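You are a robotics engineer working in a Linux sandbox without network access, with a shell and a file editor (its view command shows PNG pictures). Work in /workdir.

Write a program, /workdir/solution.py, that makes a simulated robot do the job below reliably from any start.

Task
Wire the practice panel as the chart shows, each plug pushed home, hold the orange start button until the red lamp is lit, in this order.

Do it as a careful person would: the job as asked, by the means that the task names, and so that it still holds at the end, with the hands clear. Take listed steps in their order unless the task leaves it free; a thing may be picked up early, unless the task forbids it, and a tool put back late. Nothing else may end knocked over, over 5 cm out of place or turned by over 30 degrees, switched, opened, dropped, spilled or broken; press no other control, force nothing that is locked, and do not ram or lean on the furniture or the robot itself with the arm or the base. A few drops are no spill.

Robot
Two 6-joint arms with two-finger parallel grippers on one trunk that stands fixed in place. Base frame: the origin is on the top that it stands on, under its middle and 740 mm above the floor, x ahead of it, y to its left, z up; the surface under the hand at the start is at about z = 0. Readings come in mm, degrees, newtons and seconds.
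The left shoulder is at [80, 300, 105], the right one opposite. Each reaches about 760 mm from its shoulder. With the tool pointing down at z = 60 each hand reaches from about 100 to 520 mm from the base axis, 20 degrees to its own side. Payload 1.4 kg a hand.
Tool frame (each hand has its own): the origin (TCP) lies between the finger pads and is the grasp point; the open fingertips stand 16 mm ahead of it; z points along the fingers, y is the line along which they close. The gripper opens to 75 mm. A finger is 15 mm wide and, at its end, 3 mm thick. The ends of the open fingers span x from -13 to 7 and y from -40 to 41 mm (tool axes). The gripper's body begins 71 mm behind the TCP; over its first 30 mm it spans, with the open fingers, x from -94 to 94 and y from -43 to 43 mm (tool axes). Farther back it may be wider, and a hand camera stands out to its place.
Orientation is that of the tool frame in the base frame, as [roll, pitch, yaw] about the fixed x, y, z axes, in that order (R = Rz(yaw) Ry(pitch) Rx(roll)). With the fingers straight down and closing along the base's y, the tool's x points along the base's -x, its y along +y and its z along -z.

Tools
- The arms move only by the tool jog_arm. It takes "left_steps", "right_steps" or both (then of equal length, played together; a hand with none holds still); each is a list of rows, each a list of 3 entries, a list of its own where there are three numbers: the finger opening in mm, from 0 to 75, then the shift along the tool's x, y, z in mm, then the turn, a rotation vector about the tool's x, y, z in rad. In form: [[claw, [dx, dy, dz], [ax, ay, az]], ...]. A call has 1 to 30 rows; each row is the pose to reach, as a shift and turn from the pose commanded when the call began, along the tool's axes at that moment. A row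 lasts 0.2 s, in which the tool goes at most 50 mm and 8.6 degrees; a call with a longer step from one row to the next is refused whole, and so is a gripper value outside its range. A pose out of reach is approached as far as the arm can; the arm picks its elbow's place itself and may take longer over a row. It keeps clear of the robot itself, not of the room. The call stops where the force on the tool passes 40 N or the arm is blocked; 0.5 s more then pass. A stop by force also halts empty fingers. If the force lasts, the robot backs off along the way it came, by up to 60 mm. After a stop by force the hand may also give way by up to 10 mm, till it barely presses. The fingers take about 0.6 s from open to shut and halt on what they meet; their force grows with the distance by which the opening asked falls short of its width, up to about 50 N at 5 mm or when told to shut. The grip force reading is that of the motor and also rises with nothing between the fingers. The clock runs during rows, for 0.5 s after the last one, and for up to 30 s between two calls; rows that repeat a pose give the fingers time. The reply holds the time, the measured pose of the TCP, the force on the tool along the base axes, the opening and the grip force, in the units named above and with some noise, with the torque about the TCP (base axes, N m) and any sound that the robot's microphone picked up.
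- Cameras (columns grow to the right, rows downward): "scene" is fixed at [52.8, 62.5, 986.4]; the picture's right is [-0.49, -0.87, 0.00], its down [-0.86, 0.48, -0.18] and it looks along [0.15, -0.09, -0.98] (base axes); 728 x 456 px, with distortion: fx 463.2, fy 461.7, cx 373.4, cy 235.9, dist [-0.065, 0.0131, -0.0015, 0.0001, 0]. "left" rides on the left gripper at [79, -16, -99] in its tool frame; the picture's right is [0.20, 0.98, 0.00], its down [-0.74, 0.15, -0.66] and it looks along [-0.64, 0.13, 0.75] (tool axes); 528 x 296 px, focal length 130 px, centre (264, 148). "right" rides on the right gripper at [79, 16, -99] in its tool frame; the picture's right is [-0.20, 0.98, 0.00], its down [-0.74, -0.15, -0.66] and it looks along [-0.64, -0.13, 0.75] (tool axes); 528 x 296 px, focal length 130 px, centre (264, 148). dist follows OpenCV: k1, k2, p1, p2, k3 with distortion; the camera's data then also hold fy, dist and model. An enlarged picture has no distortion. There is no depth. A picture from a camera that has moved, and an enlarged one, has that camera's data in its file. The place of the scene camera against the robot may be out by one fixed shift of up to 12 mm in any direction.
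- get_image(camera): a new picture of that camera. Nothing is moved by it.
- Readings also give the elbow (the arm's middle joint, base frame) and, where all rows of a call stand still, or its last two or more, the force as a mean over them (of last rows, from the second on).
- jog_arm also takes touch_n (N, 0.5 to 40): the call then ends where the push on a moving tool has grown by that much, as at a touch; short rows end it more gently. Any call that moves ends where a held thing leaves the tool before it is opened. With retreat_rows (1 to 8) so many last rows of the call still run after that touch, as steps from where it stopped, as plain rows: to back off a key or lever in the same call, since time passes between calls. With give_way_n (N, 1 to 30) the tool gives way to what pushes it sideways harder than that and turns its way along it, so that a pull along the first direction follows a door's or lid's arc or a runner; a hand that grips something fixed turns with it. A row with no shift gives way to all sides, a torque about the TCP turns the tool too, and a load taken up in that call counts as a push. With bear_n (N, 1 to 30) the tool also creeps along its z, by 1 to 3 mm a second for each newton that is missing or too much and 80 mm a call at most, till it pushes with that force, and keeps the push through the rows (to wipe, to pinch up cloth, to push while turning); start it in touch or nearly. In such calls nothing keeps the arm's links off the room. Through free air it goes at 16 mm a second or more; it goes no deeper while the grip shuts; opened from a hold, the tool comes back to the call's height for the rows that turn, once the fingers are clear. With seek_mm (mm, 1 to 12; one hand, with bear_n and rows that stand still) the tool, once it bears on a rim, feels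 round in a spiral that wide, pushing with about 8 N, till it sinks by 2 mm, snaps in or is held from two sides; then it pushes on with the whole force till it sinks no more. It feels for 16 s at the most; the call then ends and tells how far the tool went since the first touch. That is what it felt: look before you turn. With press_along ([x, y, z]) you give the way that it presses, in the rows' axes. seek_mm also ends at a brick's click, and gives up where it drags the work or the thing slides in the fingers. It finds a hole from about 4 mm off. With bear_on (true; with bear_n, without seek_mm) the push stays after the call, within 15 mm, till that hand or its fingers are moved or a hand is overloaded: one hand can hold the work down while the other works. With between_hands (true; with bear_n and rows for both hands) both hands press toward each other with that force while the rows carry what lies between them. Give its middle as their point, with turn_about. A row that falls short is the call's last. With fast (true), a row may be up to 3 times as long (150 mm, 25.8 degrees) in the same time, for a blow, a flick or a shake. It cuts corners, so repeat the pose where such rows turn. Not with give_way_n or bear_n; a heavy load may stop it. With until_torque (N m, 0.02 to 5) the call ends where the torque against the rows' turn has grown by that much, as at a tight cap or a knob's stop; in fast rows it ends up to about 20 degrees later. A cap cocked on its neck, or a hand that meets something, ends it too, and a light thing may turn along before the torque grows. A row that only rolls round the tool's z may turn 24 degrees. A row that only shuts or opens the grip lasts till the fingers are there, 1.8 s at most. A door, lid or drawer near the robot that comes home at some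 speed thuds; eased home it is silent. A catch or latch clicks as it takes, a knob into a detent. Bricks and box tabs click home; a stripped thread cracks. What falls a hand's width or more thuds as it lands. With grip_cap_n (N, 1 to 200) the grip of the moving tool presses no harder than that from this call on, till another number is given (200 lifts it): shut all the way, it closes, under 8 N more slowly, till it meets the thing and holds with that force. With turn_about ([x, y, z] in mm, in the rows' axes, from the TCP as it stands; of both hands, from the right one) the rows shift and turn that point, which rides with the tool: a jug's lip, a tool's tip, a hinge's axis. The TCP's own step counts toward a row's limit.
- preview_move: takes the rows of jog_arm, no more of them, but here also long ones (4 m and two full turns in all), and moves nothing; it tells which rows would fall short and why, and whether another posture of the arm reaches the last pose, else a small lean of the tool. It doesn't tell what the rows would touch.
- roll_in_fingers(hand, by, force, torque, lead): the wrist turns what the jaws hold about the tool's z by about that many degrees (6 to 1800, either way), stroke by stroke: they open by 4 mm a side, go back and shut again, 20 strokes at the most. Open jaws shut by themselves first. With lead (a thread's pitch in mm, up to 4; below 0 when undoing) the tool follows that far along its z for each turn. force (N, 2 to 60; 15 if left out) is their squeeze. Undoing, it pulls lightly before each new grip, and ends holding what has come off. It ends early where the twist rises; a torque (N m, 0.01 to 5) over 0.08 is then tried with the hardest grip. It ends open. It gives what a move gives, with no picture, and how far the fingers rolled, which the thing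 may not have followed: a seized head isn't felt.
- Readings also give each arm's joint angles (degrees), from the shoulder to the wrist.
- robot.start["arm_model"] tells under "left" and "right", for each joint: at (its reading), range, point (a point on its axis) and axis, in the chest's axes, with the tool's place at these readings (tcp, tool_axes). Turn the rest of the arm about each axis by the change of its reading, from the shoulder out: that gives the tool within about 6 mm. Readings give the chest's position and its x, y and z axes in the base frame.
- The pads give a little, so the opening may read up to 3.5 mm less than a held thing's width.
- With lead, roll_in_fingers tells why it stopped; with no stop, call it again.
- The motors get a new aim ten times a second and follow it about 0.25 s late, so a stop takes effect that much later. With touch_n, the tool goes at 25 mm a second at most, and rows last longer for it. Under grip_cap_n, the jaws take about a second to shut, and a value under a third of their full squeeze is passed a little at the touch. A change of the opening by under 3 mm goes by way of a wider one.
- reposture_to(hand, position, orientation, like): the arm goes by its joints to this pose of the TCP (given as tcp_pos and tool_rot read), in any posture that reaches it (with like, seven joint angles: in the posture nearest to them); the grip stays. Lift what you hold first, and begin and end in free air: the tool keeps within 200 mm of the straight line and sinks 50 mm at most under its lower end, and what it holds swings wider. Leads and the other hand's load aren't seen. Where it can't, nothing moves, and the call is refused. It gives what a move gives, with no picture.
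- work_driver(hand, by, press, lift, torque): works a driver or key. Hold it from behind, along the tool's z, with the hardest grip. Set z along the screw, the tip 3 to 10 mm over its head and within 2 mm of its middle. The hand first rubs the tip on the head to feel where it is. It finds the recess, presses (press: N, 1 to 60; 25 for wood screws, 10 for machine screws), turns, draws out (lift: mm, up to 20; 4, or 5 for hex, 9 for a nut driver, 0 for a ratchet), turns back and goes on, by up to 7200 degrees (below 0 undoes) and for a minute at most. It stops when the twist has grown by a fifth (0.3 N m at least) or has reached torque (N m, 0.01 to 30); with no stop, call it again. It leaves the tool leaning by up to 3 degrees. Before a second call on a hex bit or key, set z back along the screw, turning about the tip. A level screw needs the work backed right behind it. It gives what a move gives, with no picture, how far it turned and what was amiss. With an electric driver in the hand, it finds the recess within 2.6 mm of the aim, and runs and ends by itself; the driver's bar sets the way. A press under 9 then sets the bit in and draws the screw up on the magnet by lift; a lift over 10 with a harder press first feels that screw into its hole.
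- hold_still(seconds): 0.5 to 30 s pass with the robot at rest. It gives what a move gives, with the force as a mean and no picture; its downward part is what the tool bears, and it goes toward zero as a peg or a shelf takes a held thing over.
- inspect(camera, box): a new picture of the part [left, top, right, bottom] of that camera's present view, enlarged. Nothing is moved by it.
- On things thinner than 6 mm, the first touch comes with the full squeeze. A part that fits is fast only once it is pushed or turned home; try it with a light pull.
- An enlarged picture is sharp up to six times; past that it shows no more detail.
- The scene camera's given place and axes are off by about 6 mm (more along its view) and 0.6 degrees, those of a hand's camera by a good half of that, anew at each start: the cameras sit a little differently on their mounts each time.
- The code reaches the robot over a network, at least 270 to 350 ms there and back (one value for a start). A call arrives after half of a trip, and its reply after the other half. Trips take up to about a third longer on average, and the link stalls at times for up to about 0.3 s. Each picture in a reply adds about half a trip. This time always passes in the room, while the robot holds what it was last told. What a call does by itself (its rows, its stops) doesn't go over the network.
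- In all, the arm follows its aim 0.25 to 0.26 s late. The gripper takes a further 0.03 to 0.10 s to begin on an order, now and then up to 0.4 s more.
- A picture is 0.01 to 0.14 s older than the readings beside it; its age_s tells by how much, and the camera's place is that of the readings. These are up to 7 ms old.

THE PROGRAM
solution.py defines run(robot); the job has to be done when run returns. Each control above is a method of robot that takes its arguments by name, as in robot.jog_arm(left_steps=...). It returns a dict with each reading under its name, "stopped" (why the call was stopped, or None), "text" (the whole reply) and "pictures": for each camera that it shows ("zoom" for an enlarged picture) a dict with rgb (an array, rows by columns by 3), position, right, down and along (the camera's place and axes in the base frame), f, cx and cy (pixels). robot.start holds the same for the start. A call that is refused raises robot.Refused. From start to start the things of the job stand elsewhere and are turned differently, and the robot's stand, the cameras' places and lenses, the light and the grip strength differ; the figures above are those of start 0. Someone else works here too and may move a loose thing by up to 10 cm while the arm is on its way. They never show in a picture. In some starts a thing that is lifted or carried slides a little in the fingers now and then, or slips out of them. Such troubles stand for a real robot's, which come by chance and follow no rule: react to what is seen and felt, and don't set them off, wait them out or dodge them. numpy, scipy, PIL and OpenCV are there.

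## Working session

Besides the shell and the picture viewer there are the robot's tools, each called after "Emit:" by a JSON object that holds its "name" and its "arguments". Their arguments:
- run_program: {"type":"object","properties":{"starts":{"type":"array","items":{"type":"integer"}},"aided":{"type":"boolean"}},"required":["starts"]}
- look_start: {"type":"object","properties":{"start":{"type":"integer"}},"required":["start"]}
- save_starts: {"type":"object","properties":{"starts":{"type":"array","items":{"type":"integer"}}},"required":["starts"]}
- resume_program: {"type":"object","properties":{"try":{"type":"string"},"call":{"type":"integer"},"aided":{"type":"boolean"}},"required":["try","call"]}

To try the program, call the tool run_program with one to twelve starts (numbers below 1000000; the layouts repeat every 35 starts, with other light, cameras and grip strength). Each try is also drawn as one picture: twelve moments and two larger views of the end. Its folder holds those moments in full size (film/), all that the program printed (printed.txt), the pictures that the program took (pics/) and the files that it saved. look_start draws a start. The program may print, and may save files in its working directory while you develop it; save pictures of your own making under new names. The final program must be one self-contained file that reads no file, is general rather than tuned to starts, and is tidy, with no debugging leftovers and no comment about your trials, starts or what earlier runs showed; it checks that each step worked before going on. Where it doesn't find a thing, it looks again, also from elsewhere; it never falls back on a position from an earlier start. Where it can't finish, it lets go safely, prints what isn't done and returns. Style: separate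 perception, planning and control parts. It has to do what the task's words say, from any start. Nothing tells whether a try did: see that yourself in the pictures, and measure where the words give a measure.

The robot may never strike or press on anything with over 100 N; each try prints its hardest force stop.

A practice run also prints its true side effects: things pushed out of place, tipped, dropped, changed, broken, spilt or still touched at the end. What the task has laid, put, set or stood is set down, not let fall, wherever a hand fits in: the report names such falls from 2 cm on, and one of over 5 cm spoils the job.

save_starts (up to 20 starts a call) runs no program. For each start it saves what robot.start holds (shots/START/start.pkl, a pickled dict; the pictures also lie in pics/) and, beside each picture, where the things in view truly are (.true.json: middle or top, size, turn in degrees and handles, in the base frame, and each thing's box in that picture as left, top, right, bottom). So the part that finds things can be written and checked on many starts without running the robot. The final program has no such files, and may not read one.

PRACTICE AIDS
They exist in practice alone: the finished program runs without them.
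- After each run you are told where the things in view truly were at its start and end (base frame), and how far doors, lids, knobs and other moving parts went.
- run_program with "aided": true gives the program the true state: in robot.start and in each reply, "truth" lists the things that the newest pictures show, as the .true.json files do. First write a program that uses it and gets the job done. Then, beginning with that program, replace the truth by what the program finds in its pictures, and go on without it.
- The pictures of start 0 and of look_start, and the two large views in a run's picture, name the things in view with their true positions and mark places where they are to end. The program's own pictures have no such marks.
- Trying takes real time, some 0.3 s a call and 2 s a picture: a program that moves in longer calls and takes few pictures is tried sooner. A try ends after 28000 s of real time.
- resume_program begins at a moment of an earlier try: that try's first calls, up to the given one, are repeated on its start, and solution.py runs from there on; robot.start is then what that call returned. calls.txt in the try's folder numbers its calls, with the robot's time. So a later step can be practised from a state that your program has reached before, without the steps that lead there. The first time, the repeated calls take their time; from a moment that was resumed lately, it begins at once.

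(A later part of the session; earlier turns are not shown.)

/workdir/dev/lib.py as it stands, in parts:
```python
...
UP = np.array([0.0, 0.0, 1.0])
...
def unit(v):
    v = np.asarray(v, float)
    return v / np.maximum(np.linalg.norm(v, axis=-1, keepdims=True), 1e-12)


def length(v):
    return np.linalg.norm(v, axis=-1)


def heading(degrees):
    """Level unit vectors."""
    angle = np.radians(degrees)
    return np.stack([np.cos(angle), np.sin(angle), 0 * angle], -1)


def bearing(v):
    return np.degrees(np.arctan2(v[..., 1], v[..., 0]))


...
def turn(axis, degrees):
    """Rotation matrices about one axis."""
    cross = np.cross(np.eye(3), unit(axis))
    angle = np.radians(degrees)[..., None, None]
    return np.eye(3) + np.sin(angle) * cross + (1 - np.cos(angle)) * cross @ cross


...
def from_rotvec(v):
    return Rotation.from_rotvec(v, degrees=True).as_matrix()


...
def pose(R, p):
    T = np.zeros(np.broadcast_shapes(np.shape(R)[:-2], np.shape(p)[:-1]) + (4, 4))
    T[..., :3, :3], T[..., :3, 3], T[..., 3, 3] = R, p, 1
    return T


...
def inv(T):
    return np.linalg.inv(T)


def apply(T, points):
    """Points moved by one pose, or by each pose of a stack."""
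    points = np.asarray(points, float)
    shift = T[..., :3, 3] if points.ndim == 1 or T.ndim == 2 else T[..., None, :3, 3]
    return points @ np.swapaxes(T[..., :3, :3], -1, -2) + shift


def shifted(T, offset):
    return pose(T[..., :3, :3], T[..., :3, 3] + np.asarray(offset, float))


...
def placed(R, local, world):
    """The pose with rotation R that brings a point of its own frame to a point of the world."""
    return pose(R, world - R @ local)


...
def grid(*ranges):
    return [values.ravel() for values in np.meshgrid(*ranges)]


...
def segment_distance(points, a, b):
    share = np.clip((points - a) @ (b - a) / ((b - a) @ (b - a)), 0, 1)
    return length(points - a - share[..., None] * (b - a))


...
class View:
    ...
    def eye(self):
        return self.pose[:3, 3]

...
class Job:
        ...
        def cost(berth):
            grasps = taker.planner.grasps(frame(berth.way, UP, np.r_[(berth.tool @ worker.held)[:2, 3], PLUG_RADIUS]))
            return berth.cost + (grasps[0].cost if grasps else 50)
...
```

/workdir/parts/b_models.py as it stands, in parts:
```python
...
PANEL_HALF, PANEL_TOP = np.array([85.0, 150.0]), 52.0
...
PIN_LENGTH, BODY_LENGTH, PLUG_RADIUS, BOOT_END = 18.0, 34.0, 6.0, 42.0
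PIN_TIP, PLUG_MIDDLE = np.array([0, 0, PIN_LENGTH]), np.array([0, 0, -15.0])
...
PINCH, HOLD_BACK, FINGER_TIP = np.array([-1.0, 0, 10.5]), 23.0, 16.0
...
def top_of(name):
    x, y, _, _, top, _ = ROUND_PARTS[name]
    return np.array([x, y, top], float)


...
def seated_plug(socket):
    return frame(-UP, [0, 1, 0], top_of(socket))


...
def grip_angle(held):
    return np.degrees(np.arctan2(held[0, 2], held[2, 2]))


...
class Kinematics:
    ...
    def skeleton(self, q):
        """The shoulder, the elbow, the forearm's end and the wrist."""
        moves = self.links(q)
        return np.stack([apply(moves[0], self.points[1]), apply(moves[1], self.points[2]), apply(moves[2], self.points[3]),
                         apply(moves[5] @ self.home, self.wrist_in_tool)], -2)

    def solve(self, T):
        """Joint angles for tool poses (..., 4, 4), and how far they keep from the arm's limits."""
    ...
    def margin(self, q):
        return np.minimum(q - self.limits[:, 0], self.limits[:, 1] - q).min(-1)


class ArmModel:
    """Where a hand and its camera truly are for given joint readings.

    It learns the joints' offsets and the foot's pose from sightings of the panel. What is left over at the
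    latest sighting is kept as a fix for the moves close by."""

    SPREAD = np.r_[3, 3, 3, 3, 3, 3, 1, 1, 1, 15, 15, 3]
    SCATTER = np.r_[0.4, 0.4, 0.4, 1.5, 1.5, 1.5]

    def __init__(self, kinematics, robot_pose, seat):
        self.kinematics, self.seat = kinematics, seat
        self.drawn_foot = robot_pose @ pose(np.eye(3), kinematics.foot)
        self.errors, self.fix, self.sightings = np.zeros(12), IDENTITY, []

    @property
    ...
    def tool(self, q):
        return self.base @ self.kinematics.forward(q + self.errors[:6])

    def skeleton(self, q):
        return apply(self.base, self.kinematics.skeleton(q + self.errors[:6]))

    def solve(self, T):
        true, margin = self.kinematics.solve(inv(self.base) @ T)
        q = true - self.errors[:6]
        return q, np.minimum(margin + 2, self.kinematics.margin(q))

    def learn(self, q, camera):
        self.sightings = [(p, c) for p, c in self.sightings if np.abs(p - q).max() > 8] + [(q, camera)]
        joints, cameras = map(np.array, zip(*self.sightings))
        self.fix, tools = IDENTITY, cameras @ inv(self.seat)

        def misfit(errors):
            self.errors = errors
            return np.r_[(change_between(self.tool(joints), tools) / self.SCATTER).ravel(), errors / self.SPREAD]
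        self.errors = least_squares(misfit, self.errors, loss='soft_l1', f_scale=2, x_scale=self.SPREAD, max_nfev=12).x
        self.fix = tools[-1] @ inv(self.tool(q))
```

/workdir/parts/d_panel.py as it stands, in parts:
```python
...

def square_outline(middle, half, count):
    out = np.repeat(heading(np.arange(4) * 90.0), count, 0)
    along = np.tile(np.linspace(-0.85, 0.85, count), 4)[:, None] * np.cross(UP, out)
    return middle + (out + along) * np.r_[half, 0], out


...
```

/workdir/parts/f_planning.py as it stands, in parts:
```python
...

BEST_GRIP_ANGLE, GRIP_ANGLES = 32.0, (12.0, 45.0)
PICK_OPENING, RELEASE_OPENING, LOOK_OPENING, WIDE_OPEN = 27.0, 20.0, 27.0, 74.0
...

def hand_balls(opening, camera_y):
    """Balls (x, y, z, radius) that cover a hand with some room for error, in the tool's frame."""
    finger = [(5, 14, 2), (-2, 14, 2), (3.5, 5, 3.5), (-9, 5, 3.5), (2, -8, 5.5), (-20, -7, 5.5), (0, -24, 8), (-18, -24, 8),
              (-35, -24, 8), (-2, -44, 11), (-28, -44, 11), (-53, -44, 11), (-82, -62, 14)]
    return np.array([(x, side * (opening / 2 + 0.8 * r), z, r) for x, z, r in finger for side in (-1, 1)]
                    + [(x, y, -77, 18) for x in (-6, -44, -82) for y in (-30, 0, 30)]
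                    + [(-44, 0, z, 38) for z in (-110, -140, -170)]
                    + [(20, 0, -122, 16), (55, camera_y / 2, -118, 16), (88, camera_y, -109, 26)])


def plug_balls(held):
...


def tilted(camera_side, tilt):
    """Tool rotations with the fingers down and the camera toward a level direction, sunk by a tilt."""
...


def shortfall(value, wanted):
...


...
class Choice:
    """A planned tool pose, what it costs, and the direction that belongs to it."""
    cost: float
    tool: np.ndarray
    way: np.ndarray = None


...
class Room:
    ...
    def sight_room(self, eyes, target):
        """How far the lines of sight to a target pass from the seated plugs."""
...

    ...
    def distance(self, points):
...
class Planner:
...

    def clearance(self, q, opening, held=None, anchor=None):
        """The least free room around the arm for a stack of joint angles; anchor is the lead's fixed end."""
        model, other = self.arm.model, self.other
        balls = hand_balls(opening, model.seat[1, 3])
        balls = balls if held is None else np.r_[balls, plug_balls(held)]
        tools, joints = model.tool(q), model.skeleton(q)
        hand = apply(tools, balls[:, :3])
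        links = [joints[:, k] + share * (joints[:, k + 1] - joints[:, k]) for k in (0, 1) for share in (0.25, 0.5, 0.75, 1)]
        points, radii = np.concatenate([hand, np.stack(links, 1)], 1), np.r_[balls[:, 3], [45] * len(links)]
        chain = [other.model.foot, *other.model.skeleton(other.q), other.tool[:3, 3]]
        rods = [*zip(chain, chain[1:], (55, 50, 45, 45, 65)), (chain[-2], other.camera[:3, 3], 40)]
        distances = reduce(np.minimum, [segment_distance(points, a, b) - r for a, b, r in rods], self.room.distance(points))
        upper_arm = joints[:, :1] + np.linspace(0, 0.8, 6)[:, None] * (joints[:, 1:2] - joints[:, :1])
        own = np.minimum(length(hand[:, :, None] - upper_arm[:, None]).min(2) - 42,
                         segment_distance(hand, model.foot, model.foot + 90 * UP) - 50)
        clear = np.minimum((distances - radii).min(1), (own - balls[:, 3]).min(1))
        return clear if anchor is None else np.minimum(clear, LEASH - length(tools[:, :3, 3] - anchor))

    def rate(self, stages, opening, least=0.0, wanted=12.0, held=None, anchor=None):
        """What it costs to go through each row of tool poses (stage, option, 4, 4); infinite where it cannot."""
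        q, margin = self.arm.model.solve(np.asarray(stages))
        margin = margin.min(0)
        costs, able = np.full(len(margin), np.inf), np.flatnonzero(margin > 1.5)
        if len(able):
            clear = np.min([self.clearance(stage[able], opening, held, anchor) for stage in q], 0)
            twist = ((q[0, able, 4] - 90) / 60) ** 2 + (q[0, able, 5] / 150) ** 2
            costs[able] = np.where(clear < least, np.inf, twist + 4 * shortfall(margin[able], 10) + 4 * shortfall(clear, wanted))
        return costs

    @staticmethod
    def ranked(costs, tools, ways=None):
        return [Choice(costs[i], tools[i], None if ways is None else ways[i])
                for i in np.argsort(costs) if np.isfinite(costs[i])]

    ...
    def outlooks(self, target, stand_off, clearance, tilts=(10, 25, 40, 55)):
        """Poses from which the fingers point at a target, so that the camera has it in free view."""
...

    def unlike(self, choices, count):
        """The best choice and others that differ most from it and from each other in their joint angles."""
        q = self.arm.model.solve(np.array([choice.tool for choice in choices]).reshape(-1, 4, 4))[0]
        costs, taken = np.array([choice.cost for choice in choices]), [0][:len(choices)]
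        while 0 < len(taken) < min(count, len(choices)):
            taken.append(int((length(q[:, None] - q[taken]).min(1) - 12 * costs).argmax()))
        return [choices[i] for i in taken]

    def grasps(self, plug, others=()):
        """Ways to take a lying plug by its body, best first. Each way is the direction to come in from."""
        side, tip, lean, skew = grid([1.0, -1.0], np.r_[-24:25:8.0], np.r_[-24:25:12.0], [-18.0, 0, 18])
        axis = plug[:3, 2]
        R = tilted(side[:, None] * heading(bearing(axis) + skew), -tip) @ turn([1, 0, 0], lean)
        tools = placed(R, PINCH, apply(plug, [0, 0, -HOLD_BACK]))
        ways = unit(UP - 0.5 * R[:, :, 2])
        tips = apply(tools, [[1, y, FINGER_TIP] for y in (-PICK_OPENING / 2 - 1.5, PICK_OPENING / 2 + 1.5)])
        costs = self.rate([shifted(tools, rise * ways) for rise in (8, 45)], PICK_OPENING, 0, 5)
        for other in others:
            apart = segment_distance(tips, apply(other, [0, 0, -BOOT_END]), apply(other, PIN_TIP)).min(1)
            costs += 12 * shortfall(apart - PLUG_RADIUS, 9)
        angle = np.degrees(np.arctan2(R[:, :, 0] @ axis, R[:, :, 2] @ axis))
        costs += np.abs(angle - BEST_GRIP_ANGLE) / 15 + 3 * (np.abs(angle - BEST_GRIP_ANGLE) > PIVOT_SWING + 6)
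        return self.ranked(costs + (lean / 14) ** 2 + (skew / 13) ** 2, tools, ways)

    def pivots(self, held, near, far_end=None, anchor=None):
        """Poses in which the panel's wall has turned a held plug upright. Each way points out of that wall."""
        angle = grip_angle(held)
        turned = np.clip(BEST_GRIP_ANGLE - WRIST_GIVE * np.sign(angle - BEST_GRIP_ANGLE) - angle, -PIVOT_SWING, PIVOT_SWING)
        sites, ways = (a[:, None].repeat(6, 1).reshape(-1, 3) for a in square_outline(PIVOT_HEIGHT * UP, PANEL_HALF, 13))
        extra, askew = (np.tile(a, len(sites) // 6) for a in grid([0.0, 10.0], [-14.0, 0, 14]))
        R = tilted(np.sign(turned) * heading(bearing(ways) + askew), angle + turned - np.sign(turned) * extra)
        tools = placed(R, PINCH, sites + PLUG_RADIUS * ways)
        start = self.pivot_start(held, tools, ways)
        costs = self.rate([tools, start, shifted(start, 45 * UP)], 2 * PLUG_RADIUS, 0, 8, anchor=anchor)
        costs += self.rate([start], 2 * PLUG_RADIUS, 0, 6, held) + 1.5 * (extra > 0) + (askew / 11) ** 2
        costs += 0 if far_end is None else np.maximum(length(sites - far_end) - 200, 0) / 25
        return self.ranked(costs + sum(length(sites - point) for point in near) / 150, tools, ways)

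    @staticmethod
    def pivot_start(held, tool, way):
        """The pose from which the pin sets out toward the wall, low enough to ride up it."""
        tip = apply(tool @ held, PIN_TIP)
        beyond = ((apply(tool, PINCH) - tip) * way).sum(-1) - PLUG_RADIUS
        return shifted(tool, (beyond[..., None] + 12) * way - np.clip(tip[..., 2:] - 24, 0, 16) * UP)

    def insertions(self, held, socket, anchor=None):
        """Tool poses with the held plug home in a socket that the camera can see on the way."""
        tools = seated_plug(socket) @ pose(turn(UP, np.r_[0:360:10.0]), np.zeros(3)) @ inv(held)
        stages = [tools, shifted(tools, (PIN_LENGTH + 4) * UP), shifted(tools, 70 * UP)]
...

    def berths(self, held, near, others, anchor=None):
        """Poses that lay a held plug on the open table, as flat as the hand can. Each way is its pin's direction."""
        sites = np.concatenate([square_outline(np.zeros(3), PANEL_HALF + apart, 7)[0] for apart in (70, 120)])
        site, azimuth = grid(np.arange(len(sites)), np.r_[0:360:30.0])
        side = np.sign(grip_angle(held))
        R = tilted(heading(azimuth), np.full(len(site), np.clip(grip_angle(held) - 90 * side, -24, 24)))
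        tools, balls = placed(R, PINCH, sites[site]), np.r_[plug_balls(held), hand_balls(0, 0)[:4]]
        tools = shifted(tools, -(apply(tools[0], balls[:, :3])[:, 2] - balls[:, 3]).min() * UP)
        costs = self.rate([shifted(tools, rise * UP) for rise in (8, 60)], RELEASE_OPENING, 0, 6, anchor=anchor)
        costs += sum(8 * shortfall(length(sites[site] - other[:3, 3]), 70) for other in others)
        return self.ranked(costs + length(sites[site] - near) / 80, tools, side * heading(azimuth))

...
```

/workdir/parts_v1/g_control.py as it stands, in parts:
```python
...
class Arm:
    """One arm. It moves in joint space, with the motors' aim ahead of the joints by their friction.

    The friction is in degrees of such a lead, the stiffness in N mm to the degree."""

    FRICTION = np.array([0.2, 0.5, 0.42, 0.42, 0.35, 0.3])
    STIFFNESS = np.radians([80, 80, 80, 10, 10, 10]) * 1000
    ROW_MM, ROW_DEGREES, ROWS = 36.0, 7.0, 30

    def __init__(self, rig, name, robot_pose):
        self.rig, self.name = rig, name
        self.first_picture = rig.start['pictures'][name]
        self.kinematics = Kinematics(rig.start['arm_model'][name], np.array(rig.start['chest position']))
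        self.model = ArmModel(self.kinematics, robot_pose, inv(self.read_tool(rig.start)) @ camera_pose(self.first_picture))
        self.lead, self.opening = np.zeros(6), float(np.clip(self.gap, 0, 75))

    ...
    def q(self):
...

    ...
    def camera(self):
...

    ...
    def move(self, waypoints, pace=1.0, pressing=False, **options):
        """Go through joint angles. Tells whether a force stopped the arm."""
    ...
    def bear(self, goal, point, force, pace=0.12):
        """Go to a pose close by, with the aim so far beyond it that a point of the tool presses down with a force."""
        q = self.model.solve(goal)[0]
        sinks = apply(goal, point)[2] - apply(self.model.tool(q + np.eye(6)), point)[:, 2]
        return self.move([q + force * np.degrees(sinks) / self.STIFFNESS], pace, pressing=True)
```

View /workdir/dev/v.png

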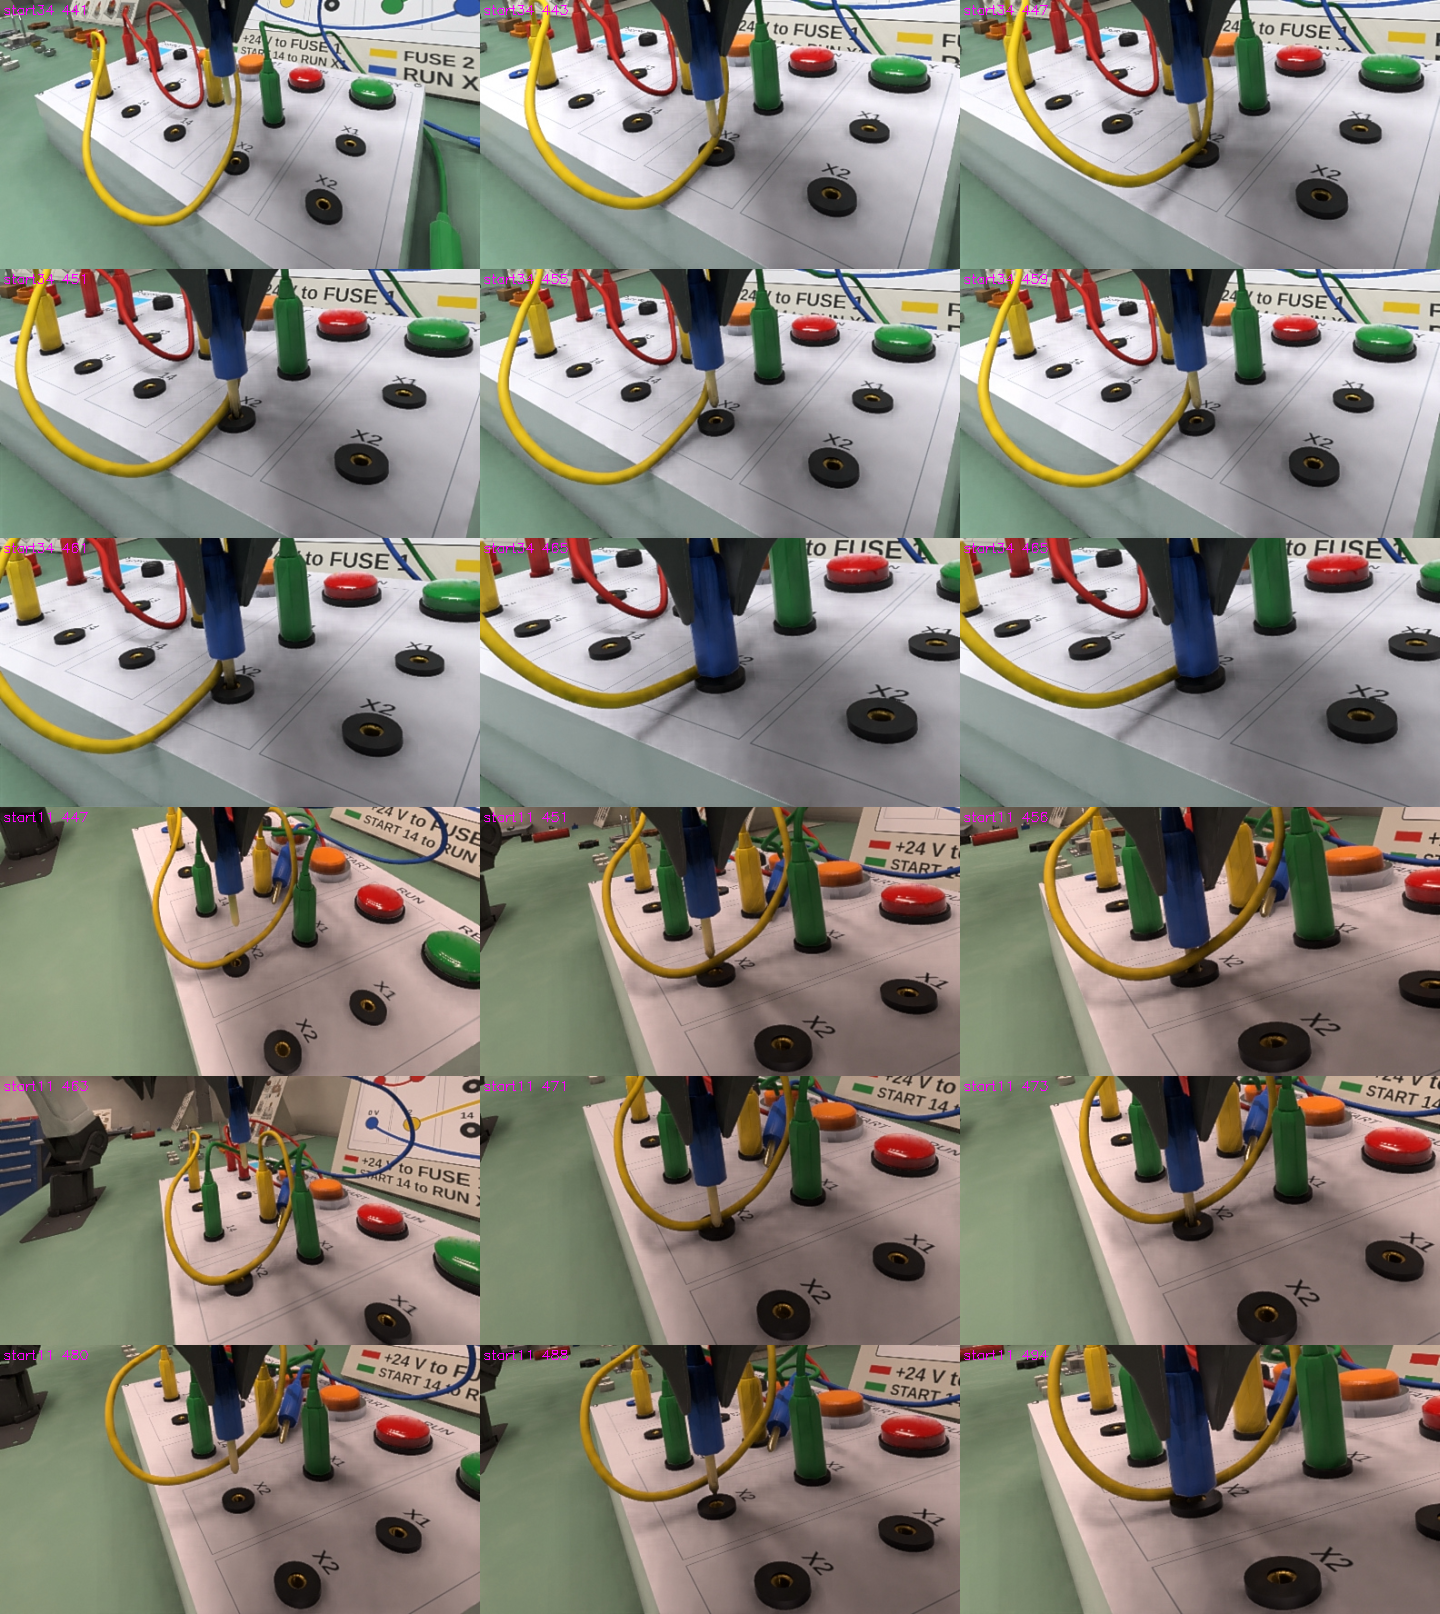

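```bash
cd /workdir
python - <<'E'
import re
p='/workdir/parts/f_planning.py'; s=open(p).read()
def sub(old,new):
    global s
    assert s.count(old)==1,(s.count(old),old); s=s.replace(old,new)
def between(a,b,new):
    global s
    i=s.index(a); j=s.index(b,i); s=s[:i]+new+s[j:]
between('BEST_GRIP_ANGLE, GRIP','def hand_balls','''BEST_GRIP_ANGLE, GRIP_ANGLES = 30.0, (10.0, 43.0)
PICK_OPENING, RELEASE_OPENING, LOOK_OPENING, WIDE_OPEN = 27.0, 20.0, 27.0, 74.0
PIVOT_HEIGHT, PIVOT_SWING, WRIST_GIVE = 65.0, 54.0, 5.0
LEASH, SNAP_FORCE = 280.0, 20.0

# Ways to straddle a plug, tighter and tighter: the opening, how far off its middle, the least free room, the cost.
STRADDLES = [(PICK_OPENING, 0, 0, 0), (19, 0, 0, 1.5), (19, 2.5, 0, 2.5), (19, -2.5, 0, 2.5), (19, 4.5, -2, 4), (19, -4.5, -2, 4)]


''')
sub('''    """A planned tool pose, what it costs, and the direction that belongs to it."""
    cost: float
    tool: np.ndarray
    way: np.ndarray = None
''','''    """A planned tool pose, what it costs, and the direction and the finger opening that belong to it."""
    cost: float
    tool: np.ndarray
    way: np.ndarray = None
    opening: float = None
''')
between('    def clearance(self','    def rate(','''    def own_room(self, q, balls):
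        """The least free room between a hand and its own arm or the camera pole, for a stack of joint angles."""
        model = self.arm.model
        hand, joints = apply(model.tool(q), balls[:, :3]), model.skeleton(q)
        upper_arm = joints[:, :1] + np.linspace(0, 0.8, 6)[:, None] * (joints[:, 1:2] - joints[:, :1])
        distances = [length(hand[:, :, None] - upper_arm[:, None]).min(2) - 42, length(hand[..., :2] - self.room.pole[:2]) - 26,
                     segment_distance(hand, model.foot, model.foot + 90 * UP) - 50]
        return (reduce(np.minimum, distances) - balls[:, 3]).min(1)

    def other_distance(self, points):
        other = self.other
        chain = [other.model.foot, *other.model.skeleton(other.q), other.tool[:3, 3]]
        rods = [*zip(chain, chain[1:], (55, 50, 45, 45, 65)), (chain[-2], other.camera[:3, 3], 40)]
        return reduce(np.minimum, [segment_distance(points, a, b) - radius for a, b, radius in rods])

    def clearance(self, q, opening, held=None, anchor=None):
        """The least free room around the arm for a stack of joint angles; anchor is the lead's fixed end."""
        model = self.arm.model
        balls = hand_balls(opening, model.seat[1, 3])
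        balls = balls if held is None else np.r_[balls, plug_balls(held)]
        tools, joints = model.tool(q), model.skeleton(q)
        links = [joints[:, k] + share * (joints[:, k + 1] - joints[:, k]) for k in (0, 1) for share in (0.25, 0.5, 0.75, 1)]
        points = np.concatenate([apply(tools, balls[:, :3]), np.stack(links, 1)], 1)
        distances = np.minimum(self.room.distance(points), self.other_distance(points)) - np.r_[balls[:, 3], [45] * len(links)]
        clear = np.minimum(distances.min(1), self.own_room(q, balls))
        return clear if anchor is None else np.minimum(clear, LEASH - length(tools[:, :3, 3] - anchor))

''')
sub('''    def ranked(costs, tools, ways=None):
        return [Choice(costs[i], tools[i], None if ways is None else ways[i])
''','''    def ranked(costs, tools, ways=None, opening=None):
        return [Choice(costs[i], tools[i], None if ways is None else ways[i], opening)
''')
sub('''    def unlike(self''','''    def lookouts(self, target):
        """Outlooks from which the plug in the other hand is seen from the side."""
        choices = self.outlooks(target, [130.0, 170.0, 220.0, 280.0], 20, (20, 32, 44))
        for choice in choices:
            sight = apply(choice.tool, self.arm.model.seat[:3, 3]) - target
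            sideways = abs(unit(sight) @ self.other.tool[:3, 1])
            hidden = self.room.sight_room(np.array([target + sight]), target + 20 * UP)[0] < 4
            choice.cost += 8 * shortfall(sideways, 0.85) + 20 * (sideways < 0.4) + 3 * hidden + length(sight) / 150
        return sorted((choice for choice in choices if choice.cost < 20), key=lambda choice: choice.cost)

    def unlike(self''')
between('    def grasps(self','    def berths(','''    def grasps(self, plug, others=()):
        """Ways to take a loose plug by its body, best first. Each way is the direction to come in from."""
        axis = plug[:3, 2]
        azimuth, tip, lean = grid(np.r_[0:360:18.0], np.r_[-24:25:8.0], np.r_[-24:25:8.0])
        R = tilted(heading(bearing(axis) + azimuth), -tip) @ turn([1, 0, 0], lean)
        across, skew, along = np.moveaxis(axis @ R, 1, 0)
        skew, to_turn = np.degrees(np.arcsin(skew)), np.abs(np.degrees(np.arctan2(across, along)) - BEST_GRIP_ANGLE)
        fair = np.abs(skew) < 20
        R, plain = R[fair], (to_turn / 15 + 3 * (to_turn > PIVOT_SWING + 6) + (lean / 14) ** 2 + (skew / 13) ** 2)[fair]
        ways, choices = unit(UP - R[:, 2:, 1] * R[:, :, 1] - 0.5 * R[:, :, 2]), []
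        for opening, aside, least, extra in STRADDLES:
            if choices and choices[0].cost < plain.min() + extra + 1:
                break
            tools = placed(R, PINCH + [0, aside, 0], apply(plug, [0, 0, -HOLD_BACK]))
            tips = apply(tools, [[1, side * (opening / 2 + 1.5), FINGER_TIP] for side in (-1, 1)])
            costs = plain + extra + self.rate([shifted(tools, rise * ways) for rise in (8, 45)], opening, least, 5)
            for other in others:
                apart = segment_distance(tips, apply(other, [0, 0, -BOOT_END]), apply(other, PIN_TIP)).min(1)
                costs += 12 * shortfall(apart - PLUG_RADIUS, 9)
            choices = sorted(choices + self.ranked(costs, tools, ways, opening), key=lambda choice: choice.cost)
        return choices

    def pivots(self, held, here, toward, far_end=None, anchor=None):
        """Poses in which a wall of the panel has turned a held plug flat against itself. Each way points out of it."""
        angle = grip_angle(held)
        turned = np.clip(BEST_GRIP_ANGLE - WRIST_GIVE * np.sign(angle - BEST_GRIP_ANGLE) - angle, -PIVOT_SWING, PIVOT_SWING)
        walls, outs = square_outline(PIVOT_HEIGHT * UP, PANEL_HALF, 9, 0.8)
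        site, slant, extra = grid(np.arange(len(walls)), np.r_[-45:46:15.0], [0.0, 10.0])
        ways = outs[site]
        slanting = from_rotvec(slant[:, None] * ways)
        R = slanting @ tilted(np.sign(turned) * ways, angle + turned - np.sign(turned) * extra)
        sites = walls[site] + PLUG_RADIUS * ways + 25 * slanting[:, :, 2] * [1, 1, 0] + np.abs(slant)[:, None] / 22 * UP
        tools = placed(R, PINCH, sites)
        start = self.pivot_start(held, tools, ways)
        costs = self.rate([tools, start, shifted(start, 45 * UP)], 2 * PLUG_RADIUS, 0, 8, anchor=anchor)
        costs += self.rate([start], 2 * PLUG_RADIUS, 0, 6, held) + 1.5 * (extra > 0) + (slant / 35) ** 2
        costs += 0 if far_end is None else np.maximum(length(sites - far_end) - 150, 0) / 25
        return self.ranked(costs + length(sites - here) / 60 + length(sites - toward) / 150, tools, ways)

    @staticmethod
    def along_wall(tool, way):
        """The direction in which a held plug points when it lies flat against a wall."""
        along = unit(np.cross(tool[..., :3, 1], way))
        return -np.sign(along[..., 2:]) * along

    def pivot_start(self, held, tool, way):
        """The pose from which the pin sets out toward the wall, low enough to ride up it."""
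        tip, down = apply(tool @ held, PIN_TIP), self.along_wall(tool, way)
        beyond = ((apply(tool, PINCH) - tip) * way).sum(-1) - PLUG_RADIUS
        return shifted(tool, (beyond[..., None] + 12) * way + np.clip(tip[..., 2:] - 24, 0, 16) * down)

    def insertions(self, held, socket, anchor=None):
        """Tool poses with the held plug home in a socket. The camera sees the socket, and the arm has room to push."""
        model = self.arm.model
        tools = seated_plug(socket) @ pose(turn(UP, np.r_[0:360:10.0]), np.zeros(3)) @ inv(held)
        stages = [tools, shifted(tools, (PIN_LENGTH + 4) * UP), shifted(tools, 70 * UP)]
        costs = self.rate(stages, RELEASE_OPENING, 0, 14, anchor=anchor)
        aims = model.aim_to_press(model.solve(tools)[0], held[:3, 3], SNAP_FORCE + 2)
        costs += 3 * shortfall(self.own_room(aims, hand_balls(0, model.seat[1, 3])) + 15, 25).clip(0, 3)
        costs += 3 * shortfall(model.kinematics.margin(aims) + 2, 6).clip(0, 3)
        free = self.room.sight_room(apply(stages[1], model.seat[:3, 3]), top_of(socket))
        return self.ranked(costs + np.where(free < 4, np.inf, 4 * shortfall(free, 22)), tools)

''')
open(p,'w').write(s)

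p='/workdir/parts/d_panel.py'; s=open(p).read()
sub('def square_outline(middle, half, count):','def square_outline(middle, half, count, extent=0.85):')
sub('np.linspace(-0.85, 0.85, count)','np.linspace(-extent, extent, count)')
open(p,'w').write(s)

p='/workdir/parts/b_models.py'; s=open(p).read()
sub('''    latest sighting is kept as a fix for the moves close by."""

''','''    latest sighting is kept as a fix for the moves close by. The joints' stiffness is in N mm to the degree."""

    STIFFNESS = np.radians([80, 80, 80, 10, 10, 10]) * 1000
''')
sub('''    def learn(self''','''    def aim_to_press(self, q, point, force):
        """The aim of the motors with which a point of the tool presses down with a force at these joint angles."""
        sinks = apply(self.tool(q[..., None, :]), point)[..., 2] - apply(self.tool(q[..., None, :] + np.eye(6)), point)[..., 2]
        return q + force * np.degrees(sinks) / self.STIFFNESS

    def learn(self''')
open(p,'w').write(s)

p='/workdir/parts/g_control.py'; s=open(p).read()
sub('''    """One arm. It moves in joint space, with the motors' aim ahead of the joints by their friction.

    The friction is in degrees of such a lead, the stiffness in N mm to the degree."""
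''','''    """One arm. It moves in joint space, with the motors' aim ahead of the joints by their friction (in degrees)."""
''')
sub("    STIFFNESS = np.radians([80, 80, 80, 10, 10, 10]) * 1000\n","")
between("        q = self.model.solve(goal)[0]\n        sinks","pace, pressing=True)","        return self.move([self.model.aim_to_press(self.model.solve(goal)[0], point, force)], ")
open(p,'w').write(s)
E
tail -8 parts/g_control.py; cat dev/t7.py | head -40
```

```text
            if self.glide(goal):
                raise Setback(f'the {self.name} hand met something')
            if length(apply(self.tool, point) - apply(goal, point)) < tolerance:
                break

    def bear(self, goal, point, force, pace=0.12):
        """Go to a pose close by, with the aim so far beyond it that a point of the tool presses down with a force."""
        return self.move([self.model.aim_to_press(self.model.solve(goal)[0], point, force)], pace, pressing=True)
from u2 import *
W={'red':['+24 V','FUSE 1'],'yellow':['FUSE 2','START 13'],'green':['START 14','RUN X1'],'blue':['0 V','RUN X2']}
class A:
    def __init__(s,st,h,R):
        k=Kinematics(st['arm_model'][h],np.array(st['chest position'])); T=pose(Rotation.from_euler('xyz',st[h+'_tool_rot'],degrees=True).as_matrix(),st[h+'_tcp_pos'])
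        s.model=ArmModel(k,R,inv(T)@camera_pose(st['pictures'][h])); s.q=k.solve(T)[0]
    tool=property(lambda s:s.model.tool(s.q)); camera=property(lambda s:s.model.camera(s.q))
def heldat(a,L=23): 
    ax=turn([0,1,0],np.float64(a))@UP; return frame(ax,[0,1,0],PINCH+L*ax)
if __name__=='__main__':
  for s in map(int,sys.argv[1:] or range(35)):
    st=load(s); R=inv(true_panel(s)); t0=time.time()
    pic=st['pictures']['scene']; v=View(pic,R@camera_pose(pic),(0.7,12)); locate_on_panel(v); place,_=read_chart(v)
    room=Room(R[:3,3],place); arms={h:A(st,h,R) for h in ('left','right')}
    P={h:Planner(room,arms[h],arms['right' if h=='left' else 'left']) for h in arms}
    out='%2d'%s
    for h in arms:
        r=P[h].rests(); g=arms[h].model.solve(r[0].tool)[0]; c0=P[h].clearance(arms[h].q[None],75)[0]; rt=P[h].route(g,27); arms[h].q=g
        out+=' %s c%.0f sw%.0f n%s o%d'%(h[0],c0,g[0],None if rt is None else len(rt),len(P[h].outlooks(PANEL_TOP*UP,[130.,190.],45)))
    for c in ('red','yellow','green','blue'):
        T=true_plugs(s,c); out+=' |'+c[0]
        for i,t in enumerate(T):
            best=(np.inf,)
            for h in arms:
                g=P[h].grasps(t)
                if not g: continue
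                held=inv(g[0].tool)@t; pv=P[h].pivots(held,[t[:3,3]]); ins=[P[h].insertions(heldat(31),k) for k in W[c]]
                ic=max(x[0].cost if x else 99 for x in ins); pc=pv[0].cost if pv else 99
                best=min(best,(g[0].cost+pc+ic,h[0],grip_angle(held),g[0].cost,pc,ic))
            out+=' NONE' if len(best)==1 else ' %s%.0f(%.0f,%.0f,%.0f)'%best[1:]
        for k in W[c]: room.seated[k]=c
    out+=' P'+str([round(x[0].cost,1) if x else None for x in (P[h].presses(top_of('START')) for h in arms)]).replace('np.float64','')
    print(out,'%.0fs'%(time.time()-t0),flush=True)
```

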